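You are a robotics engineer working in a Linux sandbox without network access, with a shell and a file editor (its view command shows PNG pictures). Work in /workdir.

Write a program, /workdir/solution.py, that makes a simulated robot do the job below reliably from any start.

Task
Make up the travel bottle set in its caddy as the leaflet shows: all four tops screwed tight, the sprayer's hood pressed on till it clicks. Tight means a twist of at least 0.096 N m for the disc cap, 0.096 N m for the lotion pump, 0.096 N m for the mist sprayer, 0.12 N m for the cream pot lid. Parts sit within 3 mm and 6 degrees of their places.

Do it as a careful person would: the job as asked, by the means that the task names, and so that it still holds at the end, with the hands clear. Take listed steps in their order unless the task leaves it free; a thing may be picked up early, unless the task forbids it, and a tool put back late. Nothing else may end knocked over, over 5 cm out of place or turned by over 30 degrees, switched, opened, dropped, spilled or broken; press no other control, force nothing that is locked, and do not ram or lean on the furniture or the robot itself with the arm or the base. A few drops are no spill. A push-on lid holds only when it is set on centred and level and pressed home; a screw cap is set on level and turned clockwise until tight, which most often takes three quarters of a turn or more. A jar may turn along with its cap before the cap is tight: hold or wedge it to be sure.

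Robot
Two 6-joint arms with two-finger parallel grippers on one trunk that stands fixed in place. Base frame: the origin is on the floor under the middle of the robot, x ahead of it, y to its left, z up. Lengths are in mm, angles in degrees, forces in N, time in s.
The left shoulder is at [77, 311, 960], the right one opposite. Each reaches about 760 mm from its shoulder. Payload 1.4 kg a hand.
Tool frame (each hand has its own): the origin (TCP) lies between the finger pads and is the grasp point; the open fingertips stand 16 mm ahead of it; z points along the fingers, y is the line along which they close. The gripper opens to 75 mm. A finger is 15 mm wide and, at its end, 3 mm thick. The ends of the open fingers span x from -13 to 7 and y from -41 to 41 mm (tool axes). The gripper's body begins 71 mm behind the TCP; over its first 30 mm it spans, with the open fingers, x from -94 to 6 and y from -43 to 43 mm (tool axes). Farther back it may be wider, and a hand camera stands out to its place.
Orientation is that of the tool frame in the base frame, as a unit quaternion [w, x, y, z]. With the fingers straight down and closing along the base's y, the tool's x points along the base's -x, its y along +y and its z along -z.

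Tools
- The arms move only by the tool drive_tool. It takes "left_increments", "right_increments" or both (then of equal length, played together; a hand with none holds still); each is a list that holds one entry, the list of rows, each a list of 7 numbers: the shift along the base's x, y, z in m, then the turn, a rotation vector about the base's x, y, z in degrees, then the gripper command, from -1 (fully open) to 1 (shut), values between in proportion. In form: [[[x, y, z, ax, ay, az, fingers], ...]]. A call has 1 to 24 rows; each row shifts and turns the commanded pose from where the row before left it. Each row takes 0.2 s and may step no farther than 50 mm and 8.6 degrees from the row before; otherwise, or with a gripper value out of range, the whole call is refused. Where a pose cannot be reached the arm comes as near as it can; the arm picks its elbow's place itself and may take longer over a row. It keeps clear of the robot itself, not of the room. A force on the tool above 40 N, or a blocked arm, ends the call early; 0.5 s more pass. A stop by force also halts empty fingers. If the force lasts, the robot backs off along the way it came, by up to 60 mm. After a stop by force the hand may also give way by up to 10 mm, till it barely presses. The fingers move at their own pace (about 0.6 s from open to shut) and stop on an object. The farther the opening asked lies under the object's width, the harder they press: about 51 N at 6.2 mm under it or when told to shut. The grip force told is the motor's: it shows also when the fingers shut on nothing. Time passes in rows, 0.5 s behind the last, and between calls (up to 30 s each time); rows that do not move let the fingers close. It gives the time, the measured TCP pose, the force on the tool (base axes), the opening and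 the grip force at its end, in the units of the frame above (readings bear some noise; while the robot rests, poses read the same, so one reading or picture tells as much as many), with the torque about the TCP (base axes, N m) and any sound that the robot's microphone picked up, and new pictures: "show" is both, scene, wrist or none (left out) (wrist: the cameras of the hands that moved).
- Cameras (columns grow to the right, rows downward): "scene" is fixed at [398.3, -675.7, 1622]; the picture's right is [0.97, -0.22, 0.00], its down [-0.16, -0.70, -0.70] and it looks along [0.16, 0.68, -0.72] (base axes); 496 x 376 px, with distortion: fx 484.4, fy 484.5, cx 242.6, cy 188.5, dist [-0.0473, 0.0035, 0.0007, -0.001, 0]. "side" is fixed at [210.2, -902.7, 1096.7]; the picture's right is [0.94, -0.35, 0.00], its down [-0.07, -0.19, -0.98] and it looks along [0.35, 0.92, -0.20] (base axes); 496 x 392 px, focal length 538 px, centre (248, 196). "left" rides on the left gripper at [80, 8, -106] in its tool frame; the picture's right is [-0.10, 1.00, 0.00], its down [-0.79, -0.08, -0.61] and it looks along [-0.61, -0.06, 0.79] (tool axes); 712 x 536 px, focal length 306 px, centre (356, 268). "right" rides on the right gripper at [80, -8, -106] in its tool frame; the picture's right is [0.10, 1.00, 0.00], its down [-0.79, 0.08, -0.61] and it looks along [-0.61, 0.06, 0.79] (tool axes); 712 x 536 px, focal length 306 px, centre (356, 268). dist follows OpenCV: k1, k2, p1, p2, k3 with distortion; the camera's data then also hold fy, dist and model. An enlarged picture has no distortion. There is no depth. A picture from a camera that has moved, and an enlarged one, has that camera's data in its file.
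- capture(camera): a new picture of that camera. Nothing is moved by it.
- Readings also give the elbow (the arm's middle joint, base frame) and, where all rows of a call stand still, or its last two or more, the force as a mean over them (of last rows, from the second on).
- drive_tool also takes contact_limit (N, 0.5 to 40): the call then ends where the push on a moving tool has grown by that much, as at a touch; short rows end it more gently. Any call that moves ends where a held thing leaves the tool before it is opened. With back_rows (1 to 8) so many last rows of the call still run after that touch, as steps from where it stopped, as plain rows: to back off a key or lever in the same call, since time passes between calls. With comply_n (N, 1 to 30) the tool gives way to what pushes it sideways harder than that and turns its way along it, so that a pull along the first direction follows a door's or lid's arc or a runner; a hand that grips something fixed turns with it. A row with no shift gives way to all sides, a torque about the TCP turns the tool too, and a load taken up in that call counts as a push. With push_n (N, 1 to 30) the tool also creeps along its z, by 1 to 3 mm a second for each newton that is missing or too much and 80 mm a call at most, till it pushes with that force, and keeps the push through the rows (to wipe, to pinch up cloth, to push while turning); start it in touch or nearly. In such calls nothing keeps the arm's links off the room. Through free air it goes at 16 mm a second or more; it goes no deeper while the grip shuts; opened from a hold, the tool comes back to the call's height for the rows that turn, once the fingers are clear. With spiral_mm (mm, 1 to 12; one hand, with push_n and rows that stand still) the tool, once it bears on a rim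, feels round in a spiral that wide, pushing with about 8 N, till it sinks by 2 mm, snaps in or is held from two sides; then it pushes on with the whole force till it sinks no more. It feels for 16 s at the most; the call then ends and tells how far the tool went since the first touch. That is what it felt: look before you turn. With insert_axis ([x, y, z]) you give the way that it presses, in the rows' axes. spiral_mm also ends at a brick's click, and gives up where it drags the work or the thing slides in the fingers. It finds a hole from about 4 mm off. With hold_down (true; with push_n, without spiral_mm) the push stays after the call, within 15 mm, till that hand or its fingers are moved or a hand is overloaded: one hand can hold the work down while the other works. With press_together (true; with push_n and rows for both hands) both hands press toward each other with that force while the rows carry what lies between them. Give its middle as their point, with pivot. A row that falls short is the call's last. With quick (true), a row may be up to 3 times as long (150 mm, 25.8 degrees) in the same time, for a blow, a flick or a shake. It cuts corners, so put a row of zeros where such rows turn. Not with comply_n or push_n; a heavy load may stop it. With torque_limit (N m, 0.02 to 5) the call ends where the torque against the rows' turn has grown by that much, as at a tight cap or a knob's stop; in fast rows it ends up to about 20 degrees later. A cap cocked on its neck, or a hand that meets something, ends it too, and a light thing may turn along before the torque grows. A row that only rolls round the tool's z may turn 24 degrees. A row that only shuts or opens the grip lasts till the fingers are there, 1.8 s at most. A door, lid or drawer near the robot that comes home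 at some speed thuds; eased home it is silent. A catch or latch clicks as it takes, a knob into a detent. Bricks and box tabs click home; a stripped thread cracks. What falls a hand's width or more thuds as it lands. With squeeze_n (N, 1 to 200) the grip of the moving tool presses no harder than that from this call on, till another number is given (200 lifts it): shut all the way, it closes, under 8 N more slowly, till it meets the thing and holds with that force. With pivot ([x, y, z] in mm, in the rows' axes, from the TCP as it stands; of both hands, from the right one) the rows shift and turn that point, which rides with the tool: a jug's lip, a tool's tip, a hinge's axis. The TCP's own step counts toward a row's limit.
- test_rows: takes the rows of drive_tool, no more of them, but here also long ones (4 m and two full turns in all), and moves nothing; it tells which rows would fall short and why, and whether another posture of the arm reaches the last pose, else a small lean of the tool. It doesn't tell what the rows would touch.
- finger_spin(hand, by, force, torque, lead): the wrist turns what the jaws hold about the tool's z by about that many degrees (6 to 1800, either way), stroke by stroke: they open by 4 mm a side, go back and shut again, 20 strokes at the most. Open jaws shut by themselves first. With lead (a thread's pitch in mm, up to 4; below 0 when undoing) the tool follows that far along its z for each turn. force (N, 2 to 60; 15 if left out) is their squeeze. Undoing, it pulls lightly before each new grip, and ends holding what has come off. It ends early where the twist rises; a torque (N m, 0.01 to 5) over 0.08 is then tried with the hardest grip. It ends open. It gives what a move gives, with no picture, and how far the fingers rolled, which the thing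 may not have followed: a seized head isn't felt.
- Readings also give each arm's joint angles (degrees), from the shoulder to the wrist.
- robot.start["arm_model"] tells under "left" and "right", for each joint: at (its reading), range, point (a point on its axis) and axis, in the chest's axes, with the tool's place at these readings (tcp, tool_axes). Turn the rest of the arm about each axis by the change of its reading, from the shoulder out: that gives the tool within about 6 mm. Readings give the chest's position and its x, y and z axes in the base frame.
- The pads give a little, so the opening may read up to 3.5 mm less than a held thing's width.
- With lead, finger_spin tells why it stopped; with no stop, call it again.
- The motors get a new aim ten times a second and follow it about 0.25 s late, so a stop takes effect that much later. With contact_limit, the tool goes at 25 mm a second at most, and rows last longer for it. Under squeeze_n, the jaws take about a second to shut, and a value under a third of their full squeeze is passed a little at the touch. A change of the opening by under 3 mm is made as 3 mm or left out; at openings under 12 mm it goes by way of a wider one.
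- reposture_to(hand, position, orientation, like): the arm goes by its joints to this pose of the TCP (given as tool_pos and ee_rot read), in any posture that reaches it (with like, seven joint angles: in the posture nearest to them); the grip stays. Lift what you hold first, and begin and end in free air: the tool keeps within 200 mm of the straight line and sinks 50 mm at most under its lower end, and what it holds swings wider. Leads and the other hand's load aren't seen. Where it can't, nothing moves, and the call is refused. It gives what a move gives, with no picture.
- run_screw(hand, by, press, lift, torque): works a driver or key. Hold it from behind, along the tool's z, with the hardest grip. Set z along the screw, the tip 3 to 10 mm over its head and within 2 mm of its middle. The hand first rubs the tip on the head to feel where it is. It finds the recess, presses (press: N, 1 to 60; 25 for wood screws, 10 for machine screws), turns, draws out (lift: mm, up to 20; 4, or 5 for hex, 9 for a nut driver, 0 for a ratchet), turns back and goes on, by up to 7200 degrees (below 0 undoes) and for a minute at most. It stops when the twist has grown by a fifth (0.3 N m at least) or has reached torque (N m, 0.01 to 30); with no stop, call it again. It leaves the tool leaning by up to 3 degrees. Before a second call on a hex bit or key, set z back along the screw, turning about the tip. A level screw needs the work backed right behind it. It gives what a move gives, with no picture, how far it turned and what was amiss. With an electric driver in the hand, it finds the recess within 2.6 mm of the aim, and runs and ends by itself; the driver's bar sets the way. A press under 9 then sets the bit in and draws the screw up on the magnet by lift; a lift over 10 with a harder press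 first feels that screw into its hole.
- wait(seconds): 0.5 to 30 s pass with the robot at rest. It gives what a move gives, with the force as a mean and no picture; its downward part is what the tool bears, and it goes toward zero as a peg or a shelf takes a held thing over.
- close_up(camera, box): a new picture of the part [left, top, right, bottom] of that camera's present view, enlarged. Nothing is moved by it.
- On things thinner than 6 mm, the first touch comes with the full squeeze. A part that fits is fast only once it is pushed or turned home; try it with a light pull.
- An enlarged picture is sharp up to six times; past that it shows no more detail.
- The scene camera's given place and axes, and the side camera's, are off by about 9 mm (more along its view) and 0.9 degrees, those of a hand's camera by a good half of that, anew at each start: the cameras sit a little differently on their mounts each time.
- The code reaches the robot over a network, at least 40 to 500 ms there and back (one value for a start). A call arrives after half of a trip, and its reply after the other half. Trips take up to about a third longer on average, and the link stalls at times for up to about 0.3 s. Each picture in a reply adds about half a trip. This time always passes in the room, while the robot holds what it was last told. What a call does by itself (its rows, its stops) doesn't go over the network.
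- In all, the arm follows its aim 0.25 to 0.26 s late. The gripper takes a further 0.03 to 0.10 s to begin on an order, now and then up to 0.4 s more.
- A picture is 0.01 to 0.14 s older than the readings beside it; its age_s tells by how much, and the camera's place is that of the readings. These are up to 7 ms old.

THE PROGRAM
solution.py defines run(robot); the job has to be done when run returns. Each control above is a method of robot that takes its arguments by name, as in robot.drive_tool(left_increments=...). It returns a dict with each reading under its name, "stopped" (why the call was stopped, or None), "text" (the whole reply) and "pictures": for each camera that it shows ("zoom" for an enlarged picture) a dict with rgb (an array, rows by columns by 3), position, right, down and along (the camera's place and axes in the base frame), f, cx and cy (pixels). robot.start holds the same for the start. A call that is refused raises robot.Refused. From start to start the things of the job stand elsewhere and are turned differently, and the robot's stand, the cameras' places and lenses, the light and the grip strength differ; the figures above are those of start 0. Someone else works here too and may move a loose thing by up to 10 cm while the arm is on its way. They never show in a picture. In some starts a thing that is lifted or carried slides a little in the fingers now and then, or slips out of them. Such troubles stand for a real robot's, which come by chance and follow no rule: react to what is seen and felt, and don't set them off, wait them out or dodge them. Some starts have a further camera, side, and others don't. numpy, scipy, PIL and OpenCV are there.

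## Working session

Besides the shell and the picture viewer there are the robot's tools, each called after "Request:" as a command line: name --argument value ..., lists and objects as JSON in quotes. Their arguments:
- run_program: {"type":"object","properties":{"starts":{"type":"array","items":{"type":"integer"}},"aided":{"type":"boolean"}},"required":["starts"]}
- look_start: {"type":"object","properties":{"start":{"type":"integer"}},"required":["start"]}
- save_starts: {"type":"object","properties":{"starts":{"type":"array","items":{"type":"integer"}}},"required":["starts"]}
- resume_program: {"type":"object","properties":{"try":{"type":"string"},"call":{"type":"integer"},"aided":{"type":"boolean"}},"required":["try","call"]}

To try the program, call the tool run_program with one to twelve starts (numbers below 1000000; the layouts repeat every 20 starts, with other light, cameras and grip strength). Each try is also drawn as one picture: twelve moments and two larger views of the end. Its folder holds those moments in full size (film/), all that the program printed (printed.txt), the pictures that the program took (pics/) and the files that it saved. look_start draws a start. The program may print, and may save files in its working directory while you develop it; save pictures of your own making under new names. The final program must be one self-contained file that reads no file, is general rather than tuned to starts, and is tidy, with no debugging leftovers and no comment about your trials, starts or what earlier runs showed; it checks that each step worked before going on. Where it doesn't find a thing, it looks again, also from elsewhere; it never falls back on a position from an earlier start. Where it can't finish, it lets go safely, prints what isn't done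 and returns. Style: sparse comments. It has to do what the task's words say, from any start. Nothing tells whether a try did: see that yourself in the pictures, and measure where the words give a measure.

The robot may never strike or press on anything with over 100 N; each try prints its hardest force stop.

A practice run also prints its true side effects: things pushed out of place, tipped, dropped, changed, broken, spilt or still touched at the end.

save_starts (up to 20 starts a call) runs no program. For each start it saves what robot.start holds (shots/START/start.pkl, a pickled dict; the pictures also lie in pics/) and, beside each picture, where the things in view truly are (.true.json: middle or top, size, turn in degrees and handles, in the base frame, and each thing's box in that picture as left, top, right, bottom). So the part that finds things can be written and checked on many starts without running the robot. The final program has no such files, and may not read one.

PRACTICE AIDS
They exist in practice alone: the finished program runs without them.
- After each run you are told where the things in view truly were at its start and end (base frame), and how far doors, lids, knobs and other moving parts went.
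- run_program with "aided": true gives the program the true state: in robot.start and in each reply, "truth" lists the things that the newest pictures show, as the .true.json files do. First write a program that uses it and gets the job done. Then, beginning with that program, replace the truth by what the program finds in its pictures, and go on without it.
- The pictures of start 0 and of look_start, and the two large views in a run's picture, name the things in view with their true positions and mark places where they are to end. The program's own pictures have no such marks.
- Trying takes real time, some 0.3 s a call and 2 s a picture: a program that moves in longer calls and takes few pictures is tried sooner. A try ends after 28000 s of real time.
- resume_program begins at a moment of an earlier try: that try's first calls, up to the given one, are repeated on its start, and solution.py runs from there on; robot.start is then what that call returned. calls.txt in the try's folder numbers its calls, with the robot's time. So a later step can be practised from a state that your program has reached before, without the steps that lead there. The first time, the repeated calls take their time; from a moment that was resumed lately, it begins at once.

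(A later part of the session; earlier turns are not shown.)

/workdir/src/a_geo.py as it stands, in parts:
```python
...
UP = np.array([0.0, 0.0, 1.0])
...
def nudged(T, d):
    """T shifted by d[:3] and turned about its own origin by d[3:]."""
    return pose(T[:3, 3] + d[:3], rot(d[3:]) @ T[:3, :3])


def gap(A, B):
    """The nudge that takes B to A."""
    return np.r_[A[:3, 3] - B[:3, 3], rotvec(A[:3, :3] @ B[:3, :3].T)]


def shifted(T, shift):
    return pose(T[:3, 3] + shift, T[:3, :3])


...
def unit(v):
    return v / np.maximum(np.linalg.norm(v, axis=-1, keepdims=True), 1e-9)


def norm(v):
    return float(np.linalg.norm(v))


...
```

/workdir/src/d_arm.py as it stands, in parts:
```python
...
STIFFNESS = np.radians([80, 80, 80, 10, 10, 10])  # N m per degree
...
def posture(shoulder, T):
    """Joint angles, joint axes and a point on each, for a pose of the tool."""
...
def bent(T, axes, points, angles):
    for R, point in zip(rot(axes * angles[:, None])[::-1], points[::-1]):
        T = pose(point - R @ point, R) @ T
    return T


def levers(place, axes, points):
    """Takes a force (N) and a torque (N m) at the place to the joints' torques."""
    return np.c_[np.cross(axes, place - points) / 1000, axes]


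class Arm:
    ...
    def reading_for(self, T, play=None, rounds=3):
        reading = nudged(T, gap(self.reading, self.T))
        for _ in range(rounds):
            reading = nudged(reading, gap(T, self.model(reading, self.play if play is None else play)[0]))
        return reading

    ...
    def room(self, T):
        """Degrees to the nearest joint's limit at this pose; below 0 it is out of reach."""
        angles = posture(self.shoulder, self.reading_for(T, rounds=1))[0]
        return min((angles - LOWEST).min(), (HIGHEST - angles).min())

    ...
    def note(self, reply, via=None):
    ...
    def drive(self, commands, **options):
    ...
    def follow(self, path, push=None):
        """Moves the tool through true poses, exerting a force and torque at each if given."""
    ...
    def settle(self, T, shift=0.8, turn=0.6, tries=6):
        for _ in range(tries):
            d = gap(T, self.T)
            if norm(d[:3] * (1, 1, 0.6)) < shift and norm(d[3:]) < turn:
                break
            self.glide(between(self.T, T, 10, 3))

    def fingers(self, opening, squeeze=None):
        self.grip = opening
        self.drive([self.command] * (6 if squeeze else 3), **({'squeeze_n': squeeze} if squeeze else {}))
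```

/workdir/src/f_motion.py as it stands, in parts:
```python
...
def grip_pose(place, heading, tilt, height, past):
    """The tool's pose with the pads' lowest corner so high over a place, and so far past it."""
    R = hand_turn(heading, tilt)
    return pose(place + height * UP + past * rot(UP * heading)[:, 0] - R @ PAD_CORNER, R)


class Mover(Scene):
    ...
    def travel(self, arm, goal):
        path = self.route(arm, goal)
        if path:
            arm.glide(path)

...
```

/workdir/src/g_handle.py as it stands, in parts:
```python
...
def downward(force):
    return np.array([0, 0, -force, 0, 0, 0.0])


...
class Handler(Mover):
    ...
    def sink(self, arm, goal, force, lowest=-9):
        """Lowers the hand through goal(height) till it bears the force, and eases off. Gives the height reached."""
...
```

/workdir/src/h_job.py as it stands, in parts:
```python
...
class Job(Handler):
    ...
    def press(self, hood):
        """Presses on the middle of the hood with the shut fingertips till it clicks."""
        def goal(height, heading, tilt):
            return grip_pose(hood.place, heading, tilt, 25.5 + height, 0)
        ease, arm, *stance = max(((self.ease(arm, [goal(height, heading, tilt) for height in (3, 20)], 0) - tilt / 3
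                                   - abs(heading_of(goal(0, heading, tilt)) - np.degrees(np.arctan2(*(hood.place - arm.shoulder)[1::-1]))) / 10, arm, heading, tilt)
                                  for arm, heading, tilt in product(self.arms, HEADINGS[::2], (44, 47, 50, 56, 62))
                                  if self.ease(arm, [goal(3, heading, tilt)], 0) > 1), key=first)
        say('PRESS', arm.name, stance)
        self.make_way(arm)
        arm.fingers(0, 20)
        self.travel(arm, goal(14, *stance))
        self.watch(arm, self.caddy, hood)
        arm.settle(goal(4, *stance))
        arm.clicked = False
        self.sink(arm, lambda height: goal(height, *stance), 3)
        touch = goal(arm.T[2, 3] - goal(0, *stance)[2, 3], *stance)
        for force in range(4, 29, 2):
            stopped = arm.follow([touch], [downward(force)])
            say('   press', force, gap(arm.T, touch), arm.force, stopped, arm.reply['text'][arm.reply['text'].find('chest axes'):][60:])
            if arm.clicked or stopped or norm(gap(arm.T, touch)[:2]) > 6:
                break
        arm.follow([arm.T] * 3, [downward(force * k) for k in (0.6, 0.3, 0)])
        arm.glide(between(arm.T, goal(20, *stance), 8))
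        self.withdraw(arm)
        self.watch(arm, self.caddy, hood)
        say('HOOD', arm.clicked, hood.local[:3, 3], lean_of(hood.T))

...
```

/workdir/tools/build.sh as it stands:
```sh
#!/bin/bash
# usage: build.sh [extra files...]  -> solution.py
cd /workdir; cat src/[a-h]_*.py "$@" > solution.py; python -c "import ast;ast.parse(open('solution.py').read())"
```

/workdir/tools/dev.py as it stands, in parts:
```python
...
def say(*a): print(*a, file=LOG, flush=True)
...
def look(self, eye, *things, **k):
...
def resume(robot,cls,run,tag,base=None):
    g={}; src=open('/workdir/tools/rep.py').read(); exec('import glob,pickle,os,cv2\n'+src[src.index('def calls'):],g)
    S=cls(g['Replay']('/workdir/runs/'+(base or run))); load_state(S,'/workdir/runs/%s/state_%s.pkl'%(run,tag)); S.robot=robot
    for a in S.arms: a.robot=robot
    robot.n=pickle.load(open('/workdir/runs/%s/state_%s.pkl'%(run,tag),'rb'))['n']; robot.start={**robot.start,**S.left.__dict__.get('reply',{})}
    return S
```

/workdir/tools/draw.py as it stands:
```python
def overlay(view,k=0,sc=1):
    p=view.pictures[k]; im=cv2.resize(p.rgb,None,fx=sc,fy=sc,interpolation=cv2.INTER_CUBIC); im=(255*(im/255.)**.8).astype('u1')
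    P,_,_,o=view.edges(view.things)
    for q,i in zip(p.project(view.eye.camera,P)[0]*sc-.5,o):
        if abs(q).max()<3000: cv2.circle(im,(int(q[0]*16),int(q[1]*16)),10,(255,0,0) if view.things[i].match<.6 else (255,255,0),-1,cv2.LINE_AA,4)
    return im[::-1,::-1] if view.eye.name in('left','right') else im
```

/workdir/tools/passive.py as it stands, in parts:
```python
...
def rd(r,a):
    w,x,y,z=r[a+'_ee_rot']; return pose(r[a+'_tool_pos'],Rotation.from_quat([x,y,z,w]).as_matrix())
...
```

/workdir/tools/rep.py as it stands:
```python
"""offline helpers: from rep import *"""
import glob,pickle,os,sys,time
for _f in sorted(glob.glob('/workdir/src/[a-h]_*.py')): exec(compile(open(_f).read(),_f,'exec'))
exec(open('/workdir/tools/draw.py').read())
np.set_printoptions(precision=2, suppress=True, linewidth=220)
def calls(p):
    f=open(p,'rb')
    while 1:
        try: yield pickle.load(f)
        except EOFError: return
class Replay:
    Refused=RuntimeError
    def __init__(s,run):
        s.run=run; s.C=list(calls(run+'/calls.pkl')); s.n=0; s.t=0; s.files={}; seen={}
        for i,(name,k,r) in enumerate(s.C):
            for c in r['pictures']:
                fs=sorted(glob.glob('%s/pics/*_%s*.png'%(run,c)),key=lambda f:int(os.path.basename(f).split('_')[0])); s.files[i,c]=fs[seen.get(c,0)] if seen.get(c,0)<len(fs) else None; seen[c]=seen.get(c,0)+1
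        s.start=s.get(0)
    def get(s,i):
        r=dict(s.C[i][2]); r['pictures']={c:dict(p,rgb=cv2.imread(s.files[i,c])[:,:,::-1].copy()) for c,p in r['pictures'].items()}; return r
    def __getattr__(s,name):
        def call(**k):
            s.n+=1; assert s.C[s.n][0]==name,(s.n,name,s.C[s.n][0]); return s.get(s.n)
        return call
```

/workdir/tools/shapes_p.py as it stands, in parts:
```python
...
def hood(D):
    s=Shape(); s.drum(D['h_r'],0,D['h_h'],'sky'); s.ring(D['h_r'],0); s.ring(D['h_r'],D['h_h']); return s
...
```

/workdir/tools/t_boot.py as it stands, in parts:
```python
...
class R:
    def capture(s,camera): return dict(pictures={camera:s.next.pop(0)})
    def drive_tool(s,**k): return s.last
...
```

```bash
cd /workdir && cat > /tmp/t4.py <<'E'
import sys; sys.path.insert(0,'/workdir/tools')
from passive import *
for run in ('016_start0','016_start3','016_start5','016_start7'):
    C=list(calls('/workdir/runs/%s/calls.pkl'%run)); last=C[0][2]; sh={a:np.array(last['chest position'])+(60,300*s,0) for a,s in(('left',1),('right',-1))}
    cmd={a:rd(last,a) for a in sh}; hist=[]
    for n,(name,kw,r) in enumerate(C):
        if name=='drive_tool':
            a='left' if 'left_increments' in kw else 'right'
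            for row in kw[a+'_increments'][0]: cmd[a]=nudged(cmd[a],np.array(row[:6])*(1000,1000,1000,1,1,1))
            if r['stopped'] or 'out of reach' in r['text']: cmd[a]=rd(r,a)
            lag=posture(sh[a],cmd[a])[0]-posture(sh[a],rd(r,a))[0]; d=gap(rd(r,a),rd(last,a)); dq=posture(sh[a],rd(r,a))[0]-posture(sh[a],rd(last,a))[0]
            hist.append((n,a,np.sum(kw[a+'_increments'][0],0)[:3]*1000,d[:3],lag,dq))
            if 'squeeze_n' in kw and abs(d[2])>4:
                print(run,kw['squeeze_n'],r[a+'_opening'])
                for h in hist[-4:]: print('   ',h[0],h[1],'row',h[2],'moved',h[3],'lag',h[4],'dq',h[5])
            last=r
E
python /tmp/t4.py
```

```text
016_start0 40 24.9
    306 left row [-0.  0.  0.] moved [0. 0. 0.] lag [ 0.    1.12 -1.79  1.38 -0.04  0.12] dq [0. 0. 0. 0. 0. 0.]
    307 left row [0. 0. 0.] moved [0.1 0.  0. ] lag [-0.    1.08 -1.71  1.34 -0.04  0.12] dq [ 0.    0.04 -0.08  0.04 -0.    0.  ]
    308 left row [ 0.42  0.48 -0.32] moved [ 1.3 -0.1 -0.6] lag [ 0.03 -0.21  0.89 -0.4  -0.2   0.37] dq [ 0.04  1.65 -3.32  2.21  0.07 -0.11]
    309 left row [0. 0. 0.] moved [-1.9  0.7 -5.5] lag [ 0.06 -0.14 -0.26  0.16 -0.21  0.29] dq [-0.03 -0.06  1.15 -0.56  0.01  0.08]
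016_start0 40 24.7
    322 left row [-0.08 -0.06  0.04] moved [ 0.3  1.  -2.4] lag [ 0.02 -0.11 -0.75  0.44  0.09  0.18] dq [ 0.08 -0.37  1.37 -1.2   0.04  0.14]
    323 left row [ -3.23   1.74 -13.33] moved [-1.1  0.3 -2.9] lag [ 0.08  0.36  0.2   0.03 -0.05  0.09] dq [-0.05  0.56 -0.67  0.72  0.12  0.07]
    324 left row [ 1.33 -1.38  8.9 ] moved [-1.3  0.8 -3.4] lag [ 0.07  0.   -1.46  1.02 -0.23 -0.09] dq [ 0.01 -0.77  2.29 -1.52 -0.01  0.01]
    325 left row [0. 0. 0.] moved [ 1.7 -1.   6.2] lag [ 0.03  0.19 -0.66  0.67 -0.02 -0.25] dq [ 0.04 -0.19 -0.8   0.35 -0.21  0.16]
016_start0 40 24.9
    385 left row [0. 0. 0.] moved [0. 0. 0.] lag [-0.09  1.23 -1.73  1.13  0.29 -0.45] dq [0. 0. 0. 0. 0. 0.]
    386 left row [0. 0. 0.] moved [0. 0. 0.] lag [-0.09  1.23 -1.73  1.13  0.29 -0.45] dq [0. 0. 0. 0. 0. 0.]
    387 left row [0. 0. 0.] moved [ 0.  -0.1  0. ] lag [-0.08  1.2  -1.68  1.1   0.29 -0.44] dq [-0.01  0.03 -0.05  0.03  0.01 -0.01]
    388 left row [0. 0. 0.] moved [ 0.   0.2 -4.6] lag [-0.08  0.69 -1.62  1.23  0.15 -0.01] dq [ 0.    0.51 -0.06 -0.14  0.14 -0.43]
016_start3 40 24.8
    280 left row [-7.33 -9.65  0.36] moved [-5.6 -6.7 -0.5] lag [-0.44  0.5  -0.56  0.37  0.47 -0.44] dq [-18.    -0.44   0.51  -0.29  88.74 -82.95]
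    282 left row [ 1.68 -1.97  9.56] moved [ 0.7 -2.1  3. ] lag [-0.3  -0.4  -0.11  0.19  0.06 -0.31] dq [-0.22 -0.05 -0.25 -0.2   0.42 -0.14]
    283 left row [-0.26  1.62 -2.22] moved [-1.4  2.8 -4. ] lag [-0.3  -0.22 -0.81  0.42 -0.12 -0.3 ] dq [ 0.24 -0.3   1.16 -0.33 -0.41  0.3 ]
    284 left row [0. 0. 0.] moved [ 0.5 -1.8  5.3] lag [-0.16  0.4  -1.13  0.79 -0.19 -0.43] dq [-0.14 -0.61  0.31 -0.37  0.07  0.13]
016_start5 40 24.8
    262 left row [0. 0. 0.] moved [0.1 0.5 0.2] lag [ 0.09 -0.19  1.2  -0.68 -0.17  0.29] dq [ 0.05  0.23 -0.56  0.52 -0.02  0.12]
    263 left row [ -4.21 -11.51  -6.87] moved [ -4.7  -7.5 -10.4] lag [-0.34  0.56 -0.94  0.49  0.31 -0.21] dq [-18.69   2.75  -3.89   3.42  92.26 -89.02]
    265 left row [ 2.77 -0.05 11.72] moved [ 0.7 -0.8  3.5] lag [-0.17  0.17 -1.78  1.04  0.25 -0.14] dq [-0.01 -1.18  1.86 -1.55 -0.11  0.15]
    266 left row [0. 0. 0.] moved [ 0.9 -1.2  9.3] lag [-0.12  0.52 -0.57 -0.01  0.25  0.11] dq [-0.05 -0.35 -1.21  1.05  0.   -0.25]
016_start7 40 24.9
    213 left row [ 0.52 -0.05  1.58] moved [ 0.   0.2 -0.1] lag [-0.19  0.63 -1.62  1.21  0.26 -0.1 ] dq [ 0.02 -0.07  0.16 -0.11 -0.01  0.02]
    214 left row [ 0.46 -0.29  1.36] moved [ 1.4 -1.4  4.5] lag [-0.1   0.17 -0.12  0.31  0.    0.3 ] dq [-0.09  0.55 -1.91  1.13  0.31 -0.59]
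    215 left row [ 1.33 -1.95  8.65] moved [0.  0.1 0.2] lag [-0.13 -0.58 -0.28  0.32 -0.3   0.2 ] dq [ 0.02 -0.39  0.78 -0.64 -0.18  0.61]
    216 left row [0. 0. 0.] moved [ 0.2 -0.9  4.7] lag [-0.09 -0.71  1.04 -0.76 -0.21  0.11] dq [-0.05  0.13 -1.32  1.09 -0.09  0.09]
016_start7 40 24.6
    260 left row [ 0.46  1.05 -0.06] moved [0.4 2.1 0.7] lag [-0.16 -0.77  0.5  -0.08 -0.32 -0.16] dq [ 0.19 -0.54  0.96 -0.56 -0.04  0.08]
    261 left row [-0.5   0.78 -1.6 ] moved [-0.6 -0.5 -2. ] lag [-0.07 -0.71  0.24  0.29 -0.26 -0.34] dq [-0.04 -0.28  0.98 -0.68 -0.11 -0.06]
    262 left row [-0.89  0.49 -0.72] moved [-1.5  0.6 -0.7] lag [-0.07 -0.03 -1.13  1.11 -0.17 -0.28] dq [-0.01 -0.76  1.59 -0.7  -0.04 -0.09]
    263 left row [0. 0. 0.] moved [ 0.8 -1.1  5.2] lag [-0.02 -0.36  0.65 -0.18 -0.15 -0.3 ] dq [-0.05  0.33 -1.78  1.29 -0.01  0.02]
```

```bash
cd /workdir && grep STATE runs/016_start7/log.txt; cat > tools/x9.py <<'E'
@guarded
def run(robot):
    S=resume(robot,Job,'016_start7','hood_on'); arm=S.left; hood=S.named['hood']
    def goal(height,heading=-24,tilt=44): return grip_pose(hood.place,heading,tilt,25.5+height,0)
    for t in range(20,50,3): say('tilt',t,arm.room(goal(2,-22,t)),posture(arm.shoulder,arm.reading_for(goal(2,-22,t)))[0])
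    arm.fingers(0,20); S.travel(arm,goal(30))
    rng=np.random.default_rng(0)
    for pad in (0,0,0,0,0,0,2,2,2,2,2,2,4,4,4,4):
        T=shifted(goal(30),rng.normal(0,3,3)); d0=arm.drive
        arm.drive=lambda c: d0(c+[c[-1]]*pad); arm.follow([T]); del arm.drive
        o=[gap(arm.T,T)[:3]]
        for k in range(2): a=arm.T; arm.drive([arm.command]); o.append(gap(arm.T,a)[:3])
        a=arm.T; arm.fingers(20 if arm.grip==0 else 0); o.append(gap(arm.T,a)[:3])
        say('pad',pad,*o)
    arm.fingers(0,20); S.travel(arm,goal(14)); S.look(arm,S.caddy,hood); arm.settle(goal(4))
    S.sink(arm,goal,3); touch=goal(arm.T[2,3]-goal(0)[2,3])
    arm.follow([touch],[downward(3)]); arm.follow([touch],[downward(6)]); arm.follow([touch],[downward(8)])
    def show(tag,r): say(tag,gap(arm.T,touch),arm.force,arm.torque,r['time'],r['stopped'],'|',r['text'][r['text'].find('chest axes'):][62:].replace('\n','; '))
    show('ff8',arm.reply)
    _,axes,points=posture(arm.shoulder,arm.reading); R0=arm.reading
    def off(f): return bent(R0,axes,points,levers(R0[:3,3],axes,points)@downward(f)/STIFFNESS)
    d=gap(off(12),off(8)); ax=unit(d[:3]); say('axis',ax,d)
    for F in (7,9,11,13,15):
        try: r=robot.drive_tool(left_increments=[[[0,0,0,0,0,0,1]]*8],push_n=F,insert_axis=list(map(float,ax)))
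        except robot.Refused as e: say('refused',e); break
        arm.note(r); show('push%d'%F,r)
        r=robot.drive_tool(left_increments=[[[0,0,0,0,0,0,1]]*3]); arm.note(r); show('   after',r)
        if r['stopped'] or norm(gap(arm.T,touch)[:3])>12: break
    S.look(arm,S.caddy,hood)
E
tools/build.sh tools/dev.py tools/x9.py
```

```text
STATE seated call 162
STATE sprayer_on call 196
STATE sprayer call 314
STATE hood_on call 386
STATE hood call 406
```

Request:
resume_program --try "runs/016_start7" --call 386 --aided true

```text
start 7: the program ran to its end; ended at 727 s after 88 calls; force stops 0; side effects: tb hood is still touched; picture: runs/017_start7/film.png
truly, at the start (base frame, mm): green refill bottle middle [500.0, 235.0, 792.0], turned -90.0 degrees; orange refill bottle middle [500.0, 160.0, 792.0], turned -90.0 degrees; blue refill bottle middle [500.0, 85.0, 792.0], turned -90.0 degrees; pink cream pot middle [500.0, 5.0, 773.0], turned -90.0 degrees; disc cap middle [490.0, -75.0, 760.0], turned -90.0 degrees; lotion pump middle [656.0, -110.0, 803.0], turned -90.0 degrees; mist sprayer middle [660.0, -185.0, 802.0], turned -90.0 degrees; sprayer hood middle [555.0, -185.0, 761.0], turned 180.0 degrees; cream pot lid middle [480.0, -160.0, 756.0], turned -90.0 degrees; grey work board middle [575.0, 25.0, 777.0], turned -90.0 degrees; bottle caddy middle [655.0, 110.0, 765.0], turned -90.0 degrees
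truly, at the end (base frame, mm): green refill bottle middle [656.0, 206.0, 798.0], turned -90.0 degrees; orange refill bottle middle [655.0, 142.0, 798.0], turned -91.0 degrees; blue refill bottle middle [654.0, 79.0, 798.0], turned -91.0 degrees; pink cream pot middle [654.0, 13.0, 779.0], turned -91.0 degrees; disc cap middle [490.0, -75.0, 760.0], turned -90.0 degrees; lotion pump middle [657.0, -110.0, 803.0], turned -90.0 degrees; mist sprayer middle [654.0, 79.0, 819.0], turned -48.0 degrees; sprayer hood middle [653.0, 79.0, 862.0], turned -170.0 degrees; cream pot lid middle [480.0, -160.0, 756.0], turned -90.0 degrees; bottle caddy middle [654.0, 111.0, 765.0], turned -91.0 degrees; grey work board middle [575.0, 25.0, 777.0], turned -90.0 degrees; bottle leaflet middle [892.0, 73.0, 873.0], turned -79.0 degrees
```

```bash
cd /workdir && cut -c1-330 runs/017_start7/log.txt
```

```text
tilt 20 -16.2 [-21.34  72.93  13.8   73.2    1.72   0.75]
tilt 23 -16.2 [-21.33  72.79  13.8   70.33   1.68   0.73]
tilt 26 -16.2 [-21.31  72.72  13.8   67.4    1.63   0.7 ]
tilt 29 -16.2 [-21.3   72.71  13.8   64.4    1.59   0.67]
tilt 32 -16.2 [-21.28  72.78  13.8   61.33   1.55   0.63]
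tilt 35 -16.2 [-21.27  72.92  13.8   58.18   1.51   0.6 ]
tilt 38 -16.2 [-21.26  73.15  13.8   54.95   1.48   0.56]
tilt 41 3.3138204017514354 [-21.24  63.92  33.3   41.63   1.44   0.52]
tilt 44 16.14127539798639 [-21.23  58.05  46.14  31.62   1.41   0.47]
tilt 47 25.12986782840352 [-21.22  54.16  55.14  23.48   1.38   0.43]
pad 0 [-0.4   0.47 -2.55] [0.01 0.04 0.69] [0. 0. 0.] [ 0.48 -0.24  0.92]
pad 0 [ 1.2   0.97 -0.31] [-0.76  0.77 -3.58] [-0.05  0.02 -0.  ] [-0.58 -0.19 -0.6 ]
pad 0 [-0.64 -0.78  0.72] [ 0.23  0.19 -0.91] [-0.   0.  -0.1] [-0.22  0.07 -0.66]
pad 0 [1.37 1.84 0.25] [-0.39  0.09  0.12] [-0.09 -0.07 -0.  ] [ 0.34 -0.93  0.43]
pad 0 [0.74 0.14 1.56] [-0.48  0.19  0.4 ] [ 0.03 -0.02 -0.  ] [ 0.37 -0.64  0.8 ]
pad 0 [ 0.72 -0.92  0.71] [ 0.03 -0.04  0.4 ] [-0.03  0.01  0.  ] [-0.5   0.31 -1.96]
pad 2 [-0.26  0.63 -0.85] [0.  0.1 0. ] [ 0.1 -0.   0. ] [ 0.09 -0.05 -3.01]
pad 2 [-0.13  1.46  1.08] [ 0.  -0.1 -0. ] [-0.   0.  -0.1] [-0.46 -0.38 -1.67]
pad 2 [-0.14 -0.47 -0.03] [ 0.08 -0.06 -0.  ] [-0.03  0.02  0.1 ] [ 0.18 -0.04  3.2 ]
pad 2 [1.16 1.54 1.38] [ 0.  -0.1 -0. ] [ 0.  -0.1 -0. ] [-0.44  0.19  3.14]
pad 2 [1.38 0.33 1.77] [-0.07 -0.01 -0.1 ] [-0.   0.  -0.1] [-0.1 -0.1 -0.1]
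pad 2 [-0.25 -1.6  -0.62] [0. 0. 0.] [0.  0.1 0. ] [-0.97  0.71 -2.06]
pad 4 [1.04 0.46 0.1 ] [ 0.  -0.   0.1] [ 0.  -0.   0.1] [-0.44  0.09  3.95]
pad 4 [ 0.98  0.68 -0.12] [0. 0. 0.] [-0.  -0.1 -0. ] [-0.41 -0.93 -0.4 ]
pad 4 [-0.68 -1.4  -1.47] [0.  0.1 0.1] [ 0.    0.01 -0.  ] [0.1  0.09 0.1 ]
pad 4 [ 0.66 -0.44  2.92] [0.  0.1 0.1] [0. 0. 0.] [0.11 0.04 0.01]
#455 t=702 look left innov [ 0.13  0.02 -0.09  0.06  0.06 -0.02] board:0.97/29 caddy:0.95/113[-0.  -0.2 -0.   0.   0.  -0. ] hood:0.98/101[-0.4 -0.2 -0.  -0.7 -0.9 -0.6] 0.9s
      caddy est-true [-0.1 -0.3 -0.1] lean 0.1/0 yaw -1/-91.0 [748.0, 782.0]
      hood est-true [-0.8 -0.1 -0.1] lean 1.1/0 yaw 20/-167.0 [849.0, 875.0]
      sink 0.3 aim 0.7 [-0.06  0.46  0.    0.19  0.06  0.09] 0
      sink -0.1 aim -3.3 [ 3.   -1.87  0.   -0.19 -0.85 -0.  ] 0
      sink 0.0 aim -7.3 [ 3.2  -1.78  0.   -0.28 -0.95 -0.03] 0
      sink -0.1 aim 0.0 [-2.02  0.14  0.    0.26  0.55  0.03] 3
ff8 [-5.55  1.72 -7.35  0.67  1.81 -0.03] [-0.3 -0.5  6.7] [ 0.03 -0.02  0.02] 715.2 None | 0, 1.0]]
axis [-0.58  0.22 -0.78] [-20.01   7.51 -26.7    2.02   5.4    0.01]
push7 [-5.28  1.33 -7.64  0.05  0.43 -0.09] [ 1.3 -1.5  6.5] [-0.02 -0.02 -0.03] 717.6 None | 0, 1.0]]
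   after [-5.37  1.36 -7.74  0.05  0.43 -0.09] [ 0.8 -1.2  7.1] [-0.01 -0.02 -0.04] 719.0 None | 0, 1.0]]
push9 [-6.1   1.71 -8.63 -0.53 -1.17 -0.07] [-0.2  0.   8.1] [-0.03 -0.04  0.04] 721.4 None | 0, 1.0]]
   after [-6.14  1.72 -8.53 -0.53 -1.17 -0.07] [ 0.  -0.5  8.3] [-0.05 -0.04  0.01] 722.8 None | 0, 1.0]]
push11 [-6.98  2.16 -9.76 -1.44 -3.64 -0.02] [ 1.3 -0.7 10.3] [-0.06 -0.06 -0.02] 725.2 None | 0, 1.0]]
   after [-7.07  2.19 -9.86 -1.44 -3.64 -0.02] [0.9 0.4 9.3] [-0.05 -0.08  0.01] 726.6 None | 0, 1.0]]
#474 t=727 look left innov [ 0.09 -0.04 -0.91  0.01 -0.03 -0.  ] board:0.17/23 caddy:0.41/217[-1.9  0.2  0.  -0.   0.   1. ] block:0.42/183 green:0.39/44 orange:0.57/153 pot:0.29/264 hood:0.94/94[-2.7  0.9 -5.9 -0.2 -0.7  1. ] pump:0.45/163 2.0s
      caddy est-true [-2.  -0.1 -0.1] lean 0.1/0 yaw 1/-91.0 [748.0, 782.0]
      hood est-true [-2.7  0.8 -6.1] lean 1.9/0 yaw 21/-170.0 [849.0, 874.0]
```

```bash
cd /workdir
cat > tools/x9.py <<'E'
@guarded
def run(robot):
    S=resume(robot,Job,'016_start7','hood_on'); arm=S.left; hood=S.named['hood']
    def goal(height,heading=-24,tilt=42): return grip_pose(hood.place,heading,tilt,25.5+height,0)
    d0=arm.drive; arm.drive=lambda c,**k: d0(c+[c[-1]]*2,**k)
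    arm.fingers(0,20); S.travel(arm,goal(14)); S.look(arm,S.caddy,hood); arm.settle(goal(4))
    S.sink(arm,goal,3); touch=goal(arm.T[2,3]-goal(0)[2,3])
    arm.follow([touch],[downward(3)]); arm.follow([touch],[downward(6)])
    def show(tag,r): say(tag,gap(arm.T,touch),arm.force,arm.torque,r['time'],r['stopped'],'|',r['text'][r['text'].find('chest axes'):][62:].replace('\n','; '))
    show('ff',arm.reply)
    _,axes,points=posture(arm.shoulder,arm.reading); R0=arm.reading
    def off(f): return bent(R0,axes,points,levers(R0[:3,3],axes,points)@downward(f)/STIFFNESS)
    last=5.2
    for F in (7,9,11,13,15,17,19,21,23):
        d=gap(off(F/.85),off(last/.85)); ax=unit(d[:3]); last=F
        try: r=robot.drive_tool(left_increments=[[[0,0,0,*map(float,d[3:]/6),1]]*6+[[0,0,0,0,0,0,1]]*6],push_n=F,insert_axis=list(map(float,ax)))
        except robot.Refused as e: say('refused',e); break
        arm.note(r); show('push%d'%F,r); say('    ',ax,[ (t['name'],t['centre']) for t in (r.get('truth') or []) if 'hood' in t['name']])
        if F in (13,17): robot.capture(camera='left')
        if r['stopped'] or 'click' in r['text'] or norm(gap(arm.T,touch)[:3])>1.2*F+8: break
    robot.capture(camera='left')
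    r=robot.drive_tool(left_increments=[[[0,0,0,0,0,0,1]]*12],push_n=1,insert_axis=list(map(float,ax))); arm.note(r); show('rel',r)
    r=robot.drive_tool(left_increments=[[[0,0,0,0,0,0,1]]*12],push_n=1,insert_axis=list(map(float,ax))); arm.note(r); show('rel',r)
    S.look(arm,S.caddy,hood)
E
tools/build.sh tools/dev.py tools/x9.py
```

```text
(no output)
```

Request:
resume_program --try "runs/016_start7" --call 386 --aided true

```text
start 7: the program ran to its end; ended at 654 s after 24 calls; force stops 0; side effects: tb hood is still touched; picture: runs/018_start7/film.png
truly, at the start (base frame, mm): green refill bottle middle [500.0, 235.0, 792.0], turned -90.0 degrees; orange refill bottle middle [500.0, 160.0, 792.0], turned -90.0 degrees; blue refill bottle middle [500.0, 85.0, 792.0], turned -90.0 degrees; pink cream pot middle [500.0, 5.0, 773.0], turned -90.0 degrees; disc cap middle [490.0, -75.0, 760.0], turned -90.0 degrees; lotion pump middle [656.0, -110.0, 803.0], turned -90.0 degrees; mist sprayer middle [660.0, -185.0, 802.0], turned -90.0 degrees; sprayer hood middle [555.0, -185.0, 761.0], turned 180.0 degrees; cream pot lid middle [480.0, -160.0, 756.0], turned -90.0 degrees; grey work board middle [575.0, 25.0, 777.0], turned -90.0 degrees; bottle caddy middle [655.0, 110.0, 765.0], turned -90.0 degrees
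truly, at the end (base frame, mm): green refill bottle middle [656.0, 206.0, 798.0], turned -90.0 degrees; orange refill bottle middle [655.0, 142.0, 798.0], turned -91.0 degrees; blue refill bottle middle [653.0, 80.0, 799.0], turned -90.0 degrees; pink cream pot middle [654.0, 13.0, 779.0], turned -91.0 degrees; disc cap middle [490.0, -75.0, 760.0], turned -90.0 degrees; lotion pump middle [656.0, -110.0, 803.0], turned -90.0 degrees; mist sprayer middle [653.0, 80.0, 819.0], turned -48.0 degrees; sprayer hood middle [653.0, 80.0, 861.0], turned -167.0 degrees; cream pot lid middle [480.0, -160.0, 756.0], turned -90.0 degrees; bottle caddy middle [654.0, 111.0, 765.0], turned -91.0 degrees; grey work board middle [575.0, 25.0, 777.0], turned -90.0 degrees; bottle leaflet middle [892.0, 73.0, 873.0], turned -79.0 degrees
```

```bash
cd /workdir && cut -c1-330 runs/018_start7/log.txt
```

```text
#389 t=615 look left innov [ 0.41  0.01  0.31  0.04 -0.01  0.03] board:0.97/29 caddy:0.92/148[ 0.2 -0.  -0.   0.   0.  -0. ] hood:0.99/102[-0.1  0.1 -0.1 -0.7 -0.9 -0.6] 1.0s
      caddy est-true [ 0.2 -0.1 -0.1] lean 0.1/0 yaw -1/-91.0 [748.0, 782.0]
      hood est-true [-0.5  0.1 -0.2] lean 1.1/0 yaw 20/-167.0 [849.0, 875.0]
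      sink 1.1 aim 0.4 [ 0.21 -0.44  0.   -0.15 -0.06 -0.06] 0
      sink 0.5 aim -3.6 [ 2.42 -1.02  0.   -0.32 -0.65 -0.02] 0
      sink -0.6 aim 0.5 [ 0.24 -0.2   0.   -0.04  0.03 -0.05] 3
ff [-0.08 -0.59 -2.88 -0.07  0.14 -0.12] [ 1.1 -0.6  7.2] [ 0.    0.01 -0.02] 633.0 None | 0, 1.0]]
push7 [ 0.02 -0.89 -3.5   0.35  1.04 -0.14] [1.3 1.1 8. ] [-0.01 -0.03 -0.01] 636.2 None | 0, 1.0]]
     [-0.53  0.2  -0.82] [('sprayer hood', [654.0, 79.0, 862.0])]
push9 [-0.17 -1.01 -4.24  0.43  1.65 -0.06] [ 0.2 -0.3  9.9] [-0.04  0.02 -0.01] 639.4 None | 0, 1.0]]
     [-0.57  0.22 -0.8 ] [('sprayer hood', [654.0, 79.0, 862.0])]
push11 [-0.26 -0.91 -6.2   0.66  2.11 -0.07] [ 0.8 -1.1 12.1] [-0.02 -0.04 -0.01] 642.6 None | 0, 1.0]]
     [-0.6   0.23 -0.77] [('sprayer hood', [654.0, 79.0, 861.0])]
  #405 drive_tool stopped: stopped in row 12 (left hand): the arm was blocked (hand on something outside); the commanded pose is now the measured one {'heard': 'snap', 'stopped in row 12 (left hand)': 'the arm was blocked (hand on something outside); the commanded pose is now the measured one'}
push13 [ 8.21 -4.35  2.13 -0.57 -0.86 -0.08] [-0.3  0.6 -0.1] [-0.05 -0.04  0.01] 646.3 stopped in row 12 (left hand): the arm was blocked (hand on something outside); the commanded pose is now the measured one | ]; heard: snap; stops so far: 1; stopped in row 12 (left hand): the arm was blocked (hand on something outside); the 
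     [-0.63  0.24 -0.74] [('sprayer hood', [654.0, 79.0, 861.0])]
rel [ 1.66 -1.65 -1.79 -0.46 -0.72  0.02] [ 3.  -1.2  2.2] [-0.02  0.03  0.01] 650.5 None | ]; stops so far: 1
rel [ 1.26 -1.61 -2.22 -0.63 -1.1  -0.08] [ 1.1 -1.1  3.7] [ 0.   -0.02  0.  ] 653.7 None | ]; stops so far: 1
#410 t=654 look left innov [ 0.25 -0.12  0.58  0.02  0.02 -0.01] board:0.97/29 caddy:0.91/187[-0.4  0.6 -0.   0.  -0.   0.1] hood:0.94/94[-1.1  1.4 -1.2  0.3  0.   0.6] 1.1s
      caddy est-true [-0.2  0.4 -0.1] lean 0.1/0 yaw -0/-91.0 [748.0, 782.0]
      hood est-true [-0.6  0.4 -0.4] lean 0.9/0 yaw 21/-167.0 [848.0, 874.0]
```

```bash
cd /workdir && cat > tools/x9.py <<'E'
@guarded
def run(robot):
    S=resume(robot,Job,'016_start7','hood_on'); arm=S.left; hood=S.named['hood']
    def goal(height,heading=-22,tilt=42): return grip_pose(hood.place,heading,tilt,25.5+height,0)
    d0=arm.drive; arm.drive=lambda c,**k: d0(c+[c[-1]]*2,**k)
    arm.fingers(0,20)
    def show(tag,r): say(tag,gap(arm.T,touch),arm.force,r['time'],r.get('heard'),r['stopped'] and r['stopped'][:50],[ t['centre'] for t in (r.get('truth') or []) if 'hood' in t['name']])
    for mode,lean in (('ff',0),('ff',.2),('push',0),('push',.15)):
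        S.travel(arm,goal(14)); S.look(arm,S.caddy,hood); arm.settle(goal(4))
        touch=goal(-1); out=unit((hood.place-arm.shoulder)*(1,1,0)); W=np.r_[lean*out-UP,0,0,0]
        arm.follow([touch],[3*W]); arm.follow([touch],[6*W]); show('== %s %s'%(mode,lean),arm.reply)
        _,axes,points=posture(arm.shoulder,arm.reading); R0=arm.reading; q=levers(R0[:3,3],axes,points)@W/STIFFNESS
        if mode=='ff':
            for F in np.arange(8,22,.75):
                stopped=arm.follow([touch],[F*W]); show('ff %.1f'%F,arm.reply)
                if stopped: break
                d=gap(arm.command,arm.reading); say('      off %.0f %.1f'%(norm(d[:3]),norm(d[3:])),posture(arm.shoulder,arm.command)[0]-posture(arm.shoulder,arm.reading)[0])
        else:
            def off(f): return bent(R0,axes,points,q*f)
            last=6
            for F in (9,12,15,18):
                d=gap(off(F),off(last)); ax=unit(d[:3]); last=F
                r=robot.drive_tool(left_increments=[[[0,0,0,*map(float,d[3:]/8),1]]*8+[[0,0,0,0,0,0,1]]*12],push_n=float(F*(-W[:3]@-ax)),insert_axis=list(map(float,ax)))
                arm.note(r); show('push%d'%F,r)
                if r['stopped']: break
            if not r['stopped']: break
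            arm.command,arm.lead=arm.reading,np.zeros(6)
        arm.follow([shifted(arm.T,8*UP)])
    S.look(arm,S.caddy,hood)
E
tools/build.sh tools/dev.py tools/x9.py
```

```text
(no output)
```

Request:
resume_program --try "runs/016_start7" --call 386 --aided true

```text
start 7: the program ran to its end; ended at 687 s after 51 calls; force stops 0; side effects: tb hood is still touched; picture: runs/019_start7/film.png
truly, at the start (base frame, mm): green refill bottle middle [500.0, 235.0, 792.0], turned -90.0 degrees; orange refill bottle middle [500.0, 160.0, 792.0], turned -90.0 degrees; blue refill bottle middle [500.0, 85.0, 792.0], turned -90.0 degrees; pink cream pot middle [500.0, 5.0, 773.0], turned -90.0 degrees; disc cap middle [490.0, -75.0, 760.0], turned -90.0 degrees; lotion pump middle [656.0, -110.0, 803.0], turned -90.0 degrees; mist sprayer middle [660.0, -185.0, 802.0], turned -90.0 degrees; sprayer hood middle [555.0, -185.0, 761.0], turned 180.0 degrees; cream pot lid middle [480.0, -160.0, 756.0], turned -90.0 degrees; grey work board middle [575.0, 25.0, 777.0], turned -90.0 degrees; bottle caddy middle [655.0, 110.0, 765.0], turned -90.0 degrees
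truly, at the end (base frame, mm): green refill bottle middle [657.0, 206.0, 798.0], turned -90.0 degrees; orange refill bottle middle [656.0, 142.0, 798.0], turned -91.0 degrees; blue refill bottle middle [656.0, 78.0, 798.0], turned -91.0 degrees; pink cream pot middle [655.0, 12.0, 779.0], turned -90.0 degrees; disc cap middle [490.0, -75.0, 760.0], turned -90.0 degrees; lotion pump middle [657.0, -110.0, 803.0], turned -90.0 degrees; mist sprayer middle [656.0, 78.0, 819.0], turned -48.0 degrees; sprayer hood middle [655.0, 78.0, 861.0], turned -170.0 degrees; cream pot lid middle [480.0, -160.0, 756.0], turned -90.0 degrees; bottle caddy middle [655.0, 111.0, 765.0], turned -91.0 degrees; grey work board middle [575.0, 25.0, 777.0], turned -90.0 degrees; bottle leaflet middle [892.0, 73.0, 873.0], turned -79.0 degrees
```

```bash
cd /workdir && grep -v "drive_tool stopped" runs/019_start7/log.txt | cut -c1-200
```

```text
#389 t=615 look left innov [ 0.21 -0.08  0.13  0.01  0.01  0.03] board:1.00/32 caddy:0.90/153[ 0.1  0.2 -0.   0.   0.  -0. ] hood:0.99/103[-0.2  0.2 -0.1 -0.8 -0.9 -0.7] 0.9s
      caddy est-true [ 0.1  0.1 -0.1] lean 0.1/0 yaw -1/-91.0 [748.0, 782.0]
      hood est-true [-0.6  0.3 -0.2] lean 1.2/0 yaw 20/-167.0 [849.0, 875.0]
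== ff 0 [-0.91  0.79 -1.18  0.06  0.42 -0.18] [ 0.9 -0.5  6.3] 621.4 None None [[656.0, 79.0, 862.0]]
ff 8.0 [-1.93  1.32 -1.96  0.23  0.65 -0.17] [0.2 0.2 6.7] 622.8 None None [[655.0, 79.0, 862.0]]
      off 62 10.3 [-0.16  2.94  2.    5.32 -0.01 -0.13]
ff 8.8 [-1.72  1.28 -2.27  0.21  0.55 -0.16] [0.9 1.2 7.9] 624.2 None None [[655.0, 79.0, 862.0]]
      off 69 11.4 [-0.17  3.36  1.9   6.18 -0.04 -0.13]
ff 9.5 [-2.13  1.32 -2.84  0.24  0.91 -0.08] [-5.2  1.5  7.1] 625.6 None None [[655.0, 79.0, 862.0]]
      off 74 12.1 [-0.21  3.26  2.91  5.95 -0.02 -0.02]
ff 10.2 [-1.77  1.19 -2.67  0.18  0.66 -0.06] [0.9 0.  9.5] 627.0 None None [[655.0, 78.0, 862.0]]
      off 81 13.5 [-0.15  3.86  2.58  7.08 -0.1  -0.01]
ff 11.0 [-1.97  0.88 -3.07  0.41  0.88  0.01] [ 0.4  0.  10.8] 628.4 None None [[655.0, 78.0, 861.0]]
      off 87 14.3 [-0.06  3.7   3.77  6.84 -0.35  0.  ]
ff 11.8 [-2.68  0.84 -3.65  0.4   0.98 -0.15] [ 0.5 -0.2 10.3] 629.8 None None [[655.0, 78.0, 861.0]]
      off 93 15.3 [-0.07  4.19  3.57  7.53 -0.35 -0.09]
ff 12.5 [-2.26  0.75 -3.76  0.33  0.89 -0.06] [ 2.3 -0.9 12.3] 631.2 None None [[656.0, 78.0, 861.0]]
      off 99 16.5 [-0.05  4.52  3.7   8.27 -0.25 -0.01]
ff 13.2 [ 3.76 -1.31  3.09 -0.32 -0.96 -0.01] [ 0.5 -0.4  0.4] 633.2 None stopped in row 3 (left hand): the arm was blocked  [[654.0, 78.0, 862.0]]
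#404 t=636 look left innov [-0.08  0.06 -0.04  0.01  0.09  0.03] board:0.97/34 caddy:0.92/249[ 0.  -0.2 -0.   0.  -0.   0. ] hood:0.97/96[-0.  -0.7  0.  -0.2 -0.9  0.4] 0.9s
      caddy est-true [-0.9 -0.2 -0.1] lean 0.1/0 yaw -1/-91.0 [748.0, 782.0]
      hood est-true [-1.8  0.6 -0.2] lean 2.0/0 yaw 21/-167.0 [849.0, 875.0]
== ff 0.2 [-0.68  0.24 -1.06  0.19  0.36 -0.08] [-2.8  0.2  5.4] 647.9 None None [[656.0, 77.0, 862.0]]
ff 8.0 [-1.42 -0.18 -2.13  0.01  0.65 -0.07] [-3.9  1.   6. ] 649.3 None None [[656.0, 77.0, 862.0]]
      off 46 6.3 [ 0.17  2.38  2.13  1.81 -0.01 -0.05]
ff 8.8 [-1.41  0.39 -2.15  0.15  0.52  0.02] [-2.7  0.4  6.9] 650.7 None None [[656.0, 78.0, 862.0]]
      off 52 7.3 [ 0.25  2.93  1.84  2.5  -0.26  0.05]
ff 9.5 [-1.35  0.02 -2.54  0.09  0.64  0.02] [-3.2  0.9  7.9] 652.1 None None [[656.0, 77.0, 862.0]]
      off 57 8.1 [ 0.25  3.    2.46  2.6  -0.16  0.19]
ff 10.2 [-1.23  0.04 -2.55  0.07  0.54  0.01] [-0.1 -0.1  9.4] 653.5 None None [[656.0, 77.0, 862.0]]
      off 63 9.0 [ 0.2   3.46  2.32  3.26 -0.19  0.2 ]
ff 11.0 [-1.21 -0.   -2.84  0.09  0.64 -0.02] [-1.7  1.1  9.7] 655.0 None None [[656.0, 77.0, 862.0]]
      off 69 9.8 [ 0.19  3.58  2.87  3.36 -0.17  0.18]
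ff 11.8 [-1.08 -0.12 -3.11  0.15  0.88 -0.05] [-2.8  0.8 10.3] 656.4 None None [[657.0, 77.0, 862.0]]
      off 74 10.4 [ 0.15  3.35  4.18  2.91 -0.12  0.17]
ff 12.5 [-1.32 -0.15 -3.51  0.03  0.79 -0.08] [ 0.3  0.2 11.4] 657.8 None None [[657.0, 77.0, 861.0]]
      off 79 11.4 [ 0.16  4.03  3.52  3.9  -0.04  0.18]
ff 13.2 [-1.41 -0.47 -3.91 -0.08  0.77 -0.14] [-2.5  1.2 12.5] 659.2 None None [[657.0, 77.0, 861.0]]
      off 85 12.4 [0.12 4.45 3.39 4.54 0.06 0.2 ]
ff 14.0 [-1.05 -0.34 -4.33  0.02  0.65 -0.12] [-3.   0.8 11.6] 660.6 None None [[657.0, 77.0, 861.0]]
      off 90 13.3 [ 0.19  4.79  3.41  5.14 -0.11  0.12]
ff 14.8 [ 7.1  -3.6   2.58 -0.9  -1.67 -0.13] [-0.6  0.   0.5] 662.5 None stopped in row 3 (left hand): the arm was blocked  [[655.0, 78.0, 862.0]]
#425 t=665 look left innov [ 0.05  0.13 -0.39  0.04  0.04  0.01] board:1.00/30 caddy:0.93/179[ 0.4 -0.5  0.   0.   0.   0. ] hood:0.99/103[ 0.6 -0.8  0.1 -0.3 -0.3  0. ] 0.9s
      caddy est-true [-0.5 -0.7 -0.1] lean 0.1/0 yaw -1/-91.0 [748.0, 782.0]
      hood est-true [-1.2 -0.1 -0.1] lean 2.4/0 yaw 21/-170.0 [849.0, 875.0]
== push 0 [-2.57 -0.04 -2.07  0.1   0.8   0.04] [-2.2 -0.1  6. ] 675.8 None None [[656.0, 77.0, 862.0]]
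push9 [-1.29 -0.39 -2.17  0.66  2.39  0.05] [ 0.1 -0.1  9.6] 680.6 None None [[657.0, 77.0, 862.0]]
push12 [-2.24  0.32 -2.78  1.2   3.72 -0.05] [-1.7 -0.1  9.6] 682.8 None None [[656.0, 78.0, 862.0]]
push15 [-2.44  0.42 -3.17  1.22  3.83 -0.06] [-2.9  0.7 11.2] 684.0 None None [[656.0, 78.0, 861.0]]
push18 [-4.89  1.02 -3.81  1.32  4.43  0.01] [ 0.5 -0.3 11.8] 686.7 None None [[655.0, 78.0, 861.0]]
#437 t=687 look left innov [ 0.05 -0.04 -0.42  0.02 -0.01  0.  ] board:0.18/34 caddy:0.37/306[ 0.3  1.   0.   0.  -0.  -0.1] block:0.44/186 green:0.21/87 orange:0.42/178 pot:0.37/264 hood:0.99/94[-1.5
      caddy est-true [-0.2  0.3 -0.1] lean 0.1/0 yaw -1/-91.0 [748.0, 782.0]
      hood est-true [-3.   1.2 -4.6] lean 3.0/4 yaw 21/-170.0 [847.0, 875.0]
```

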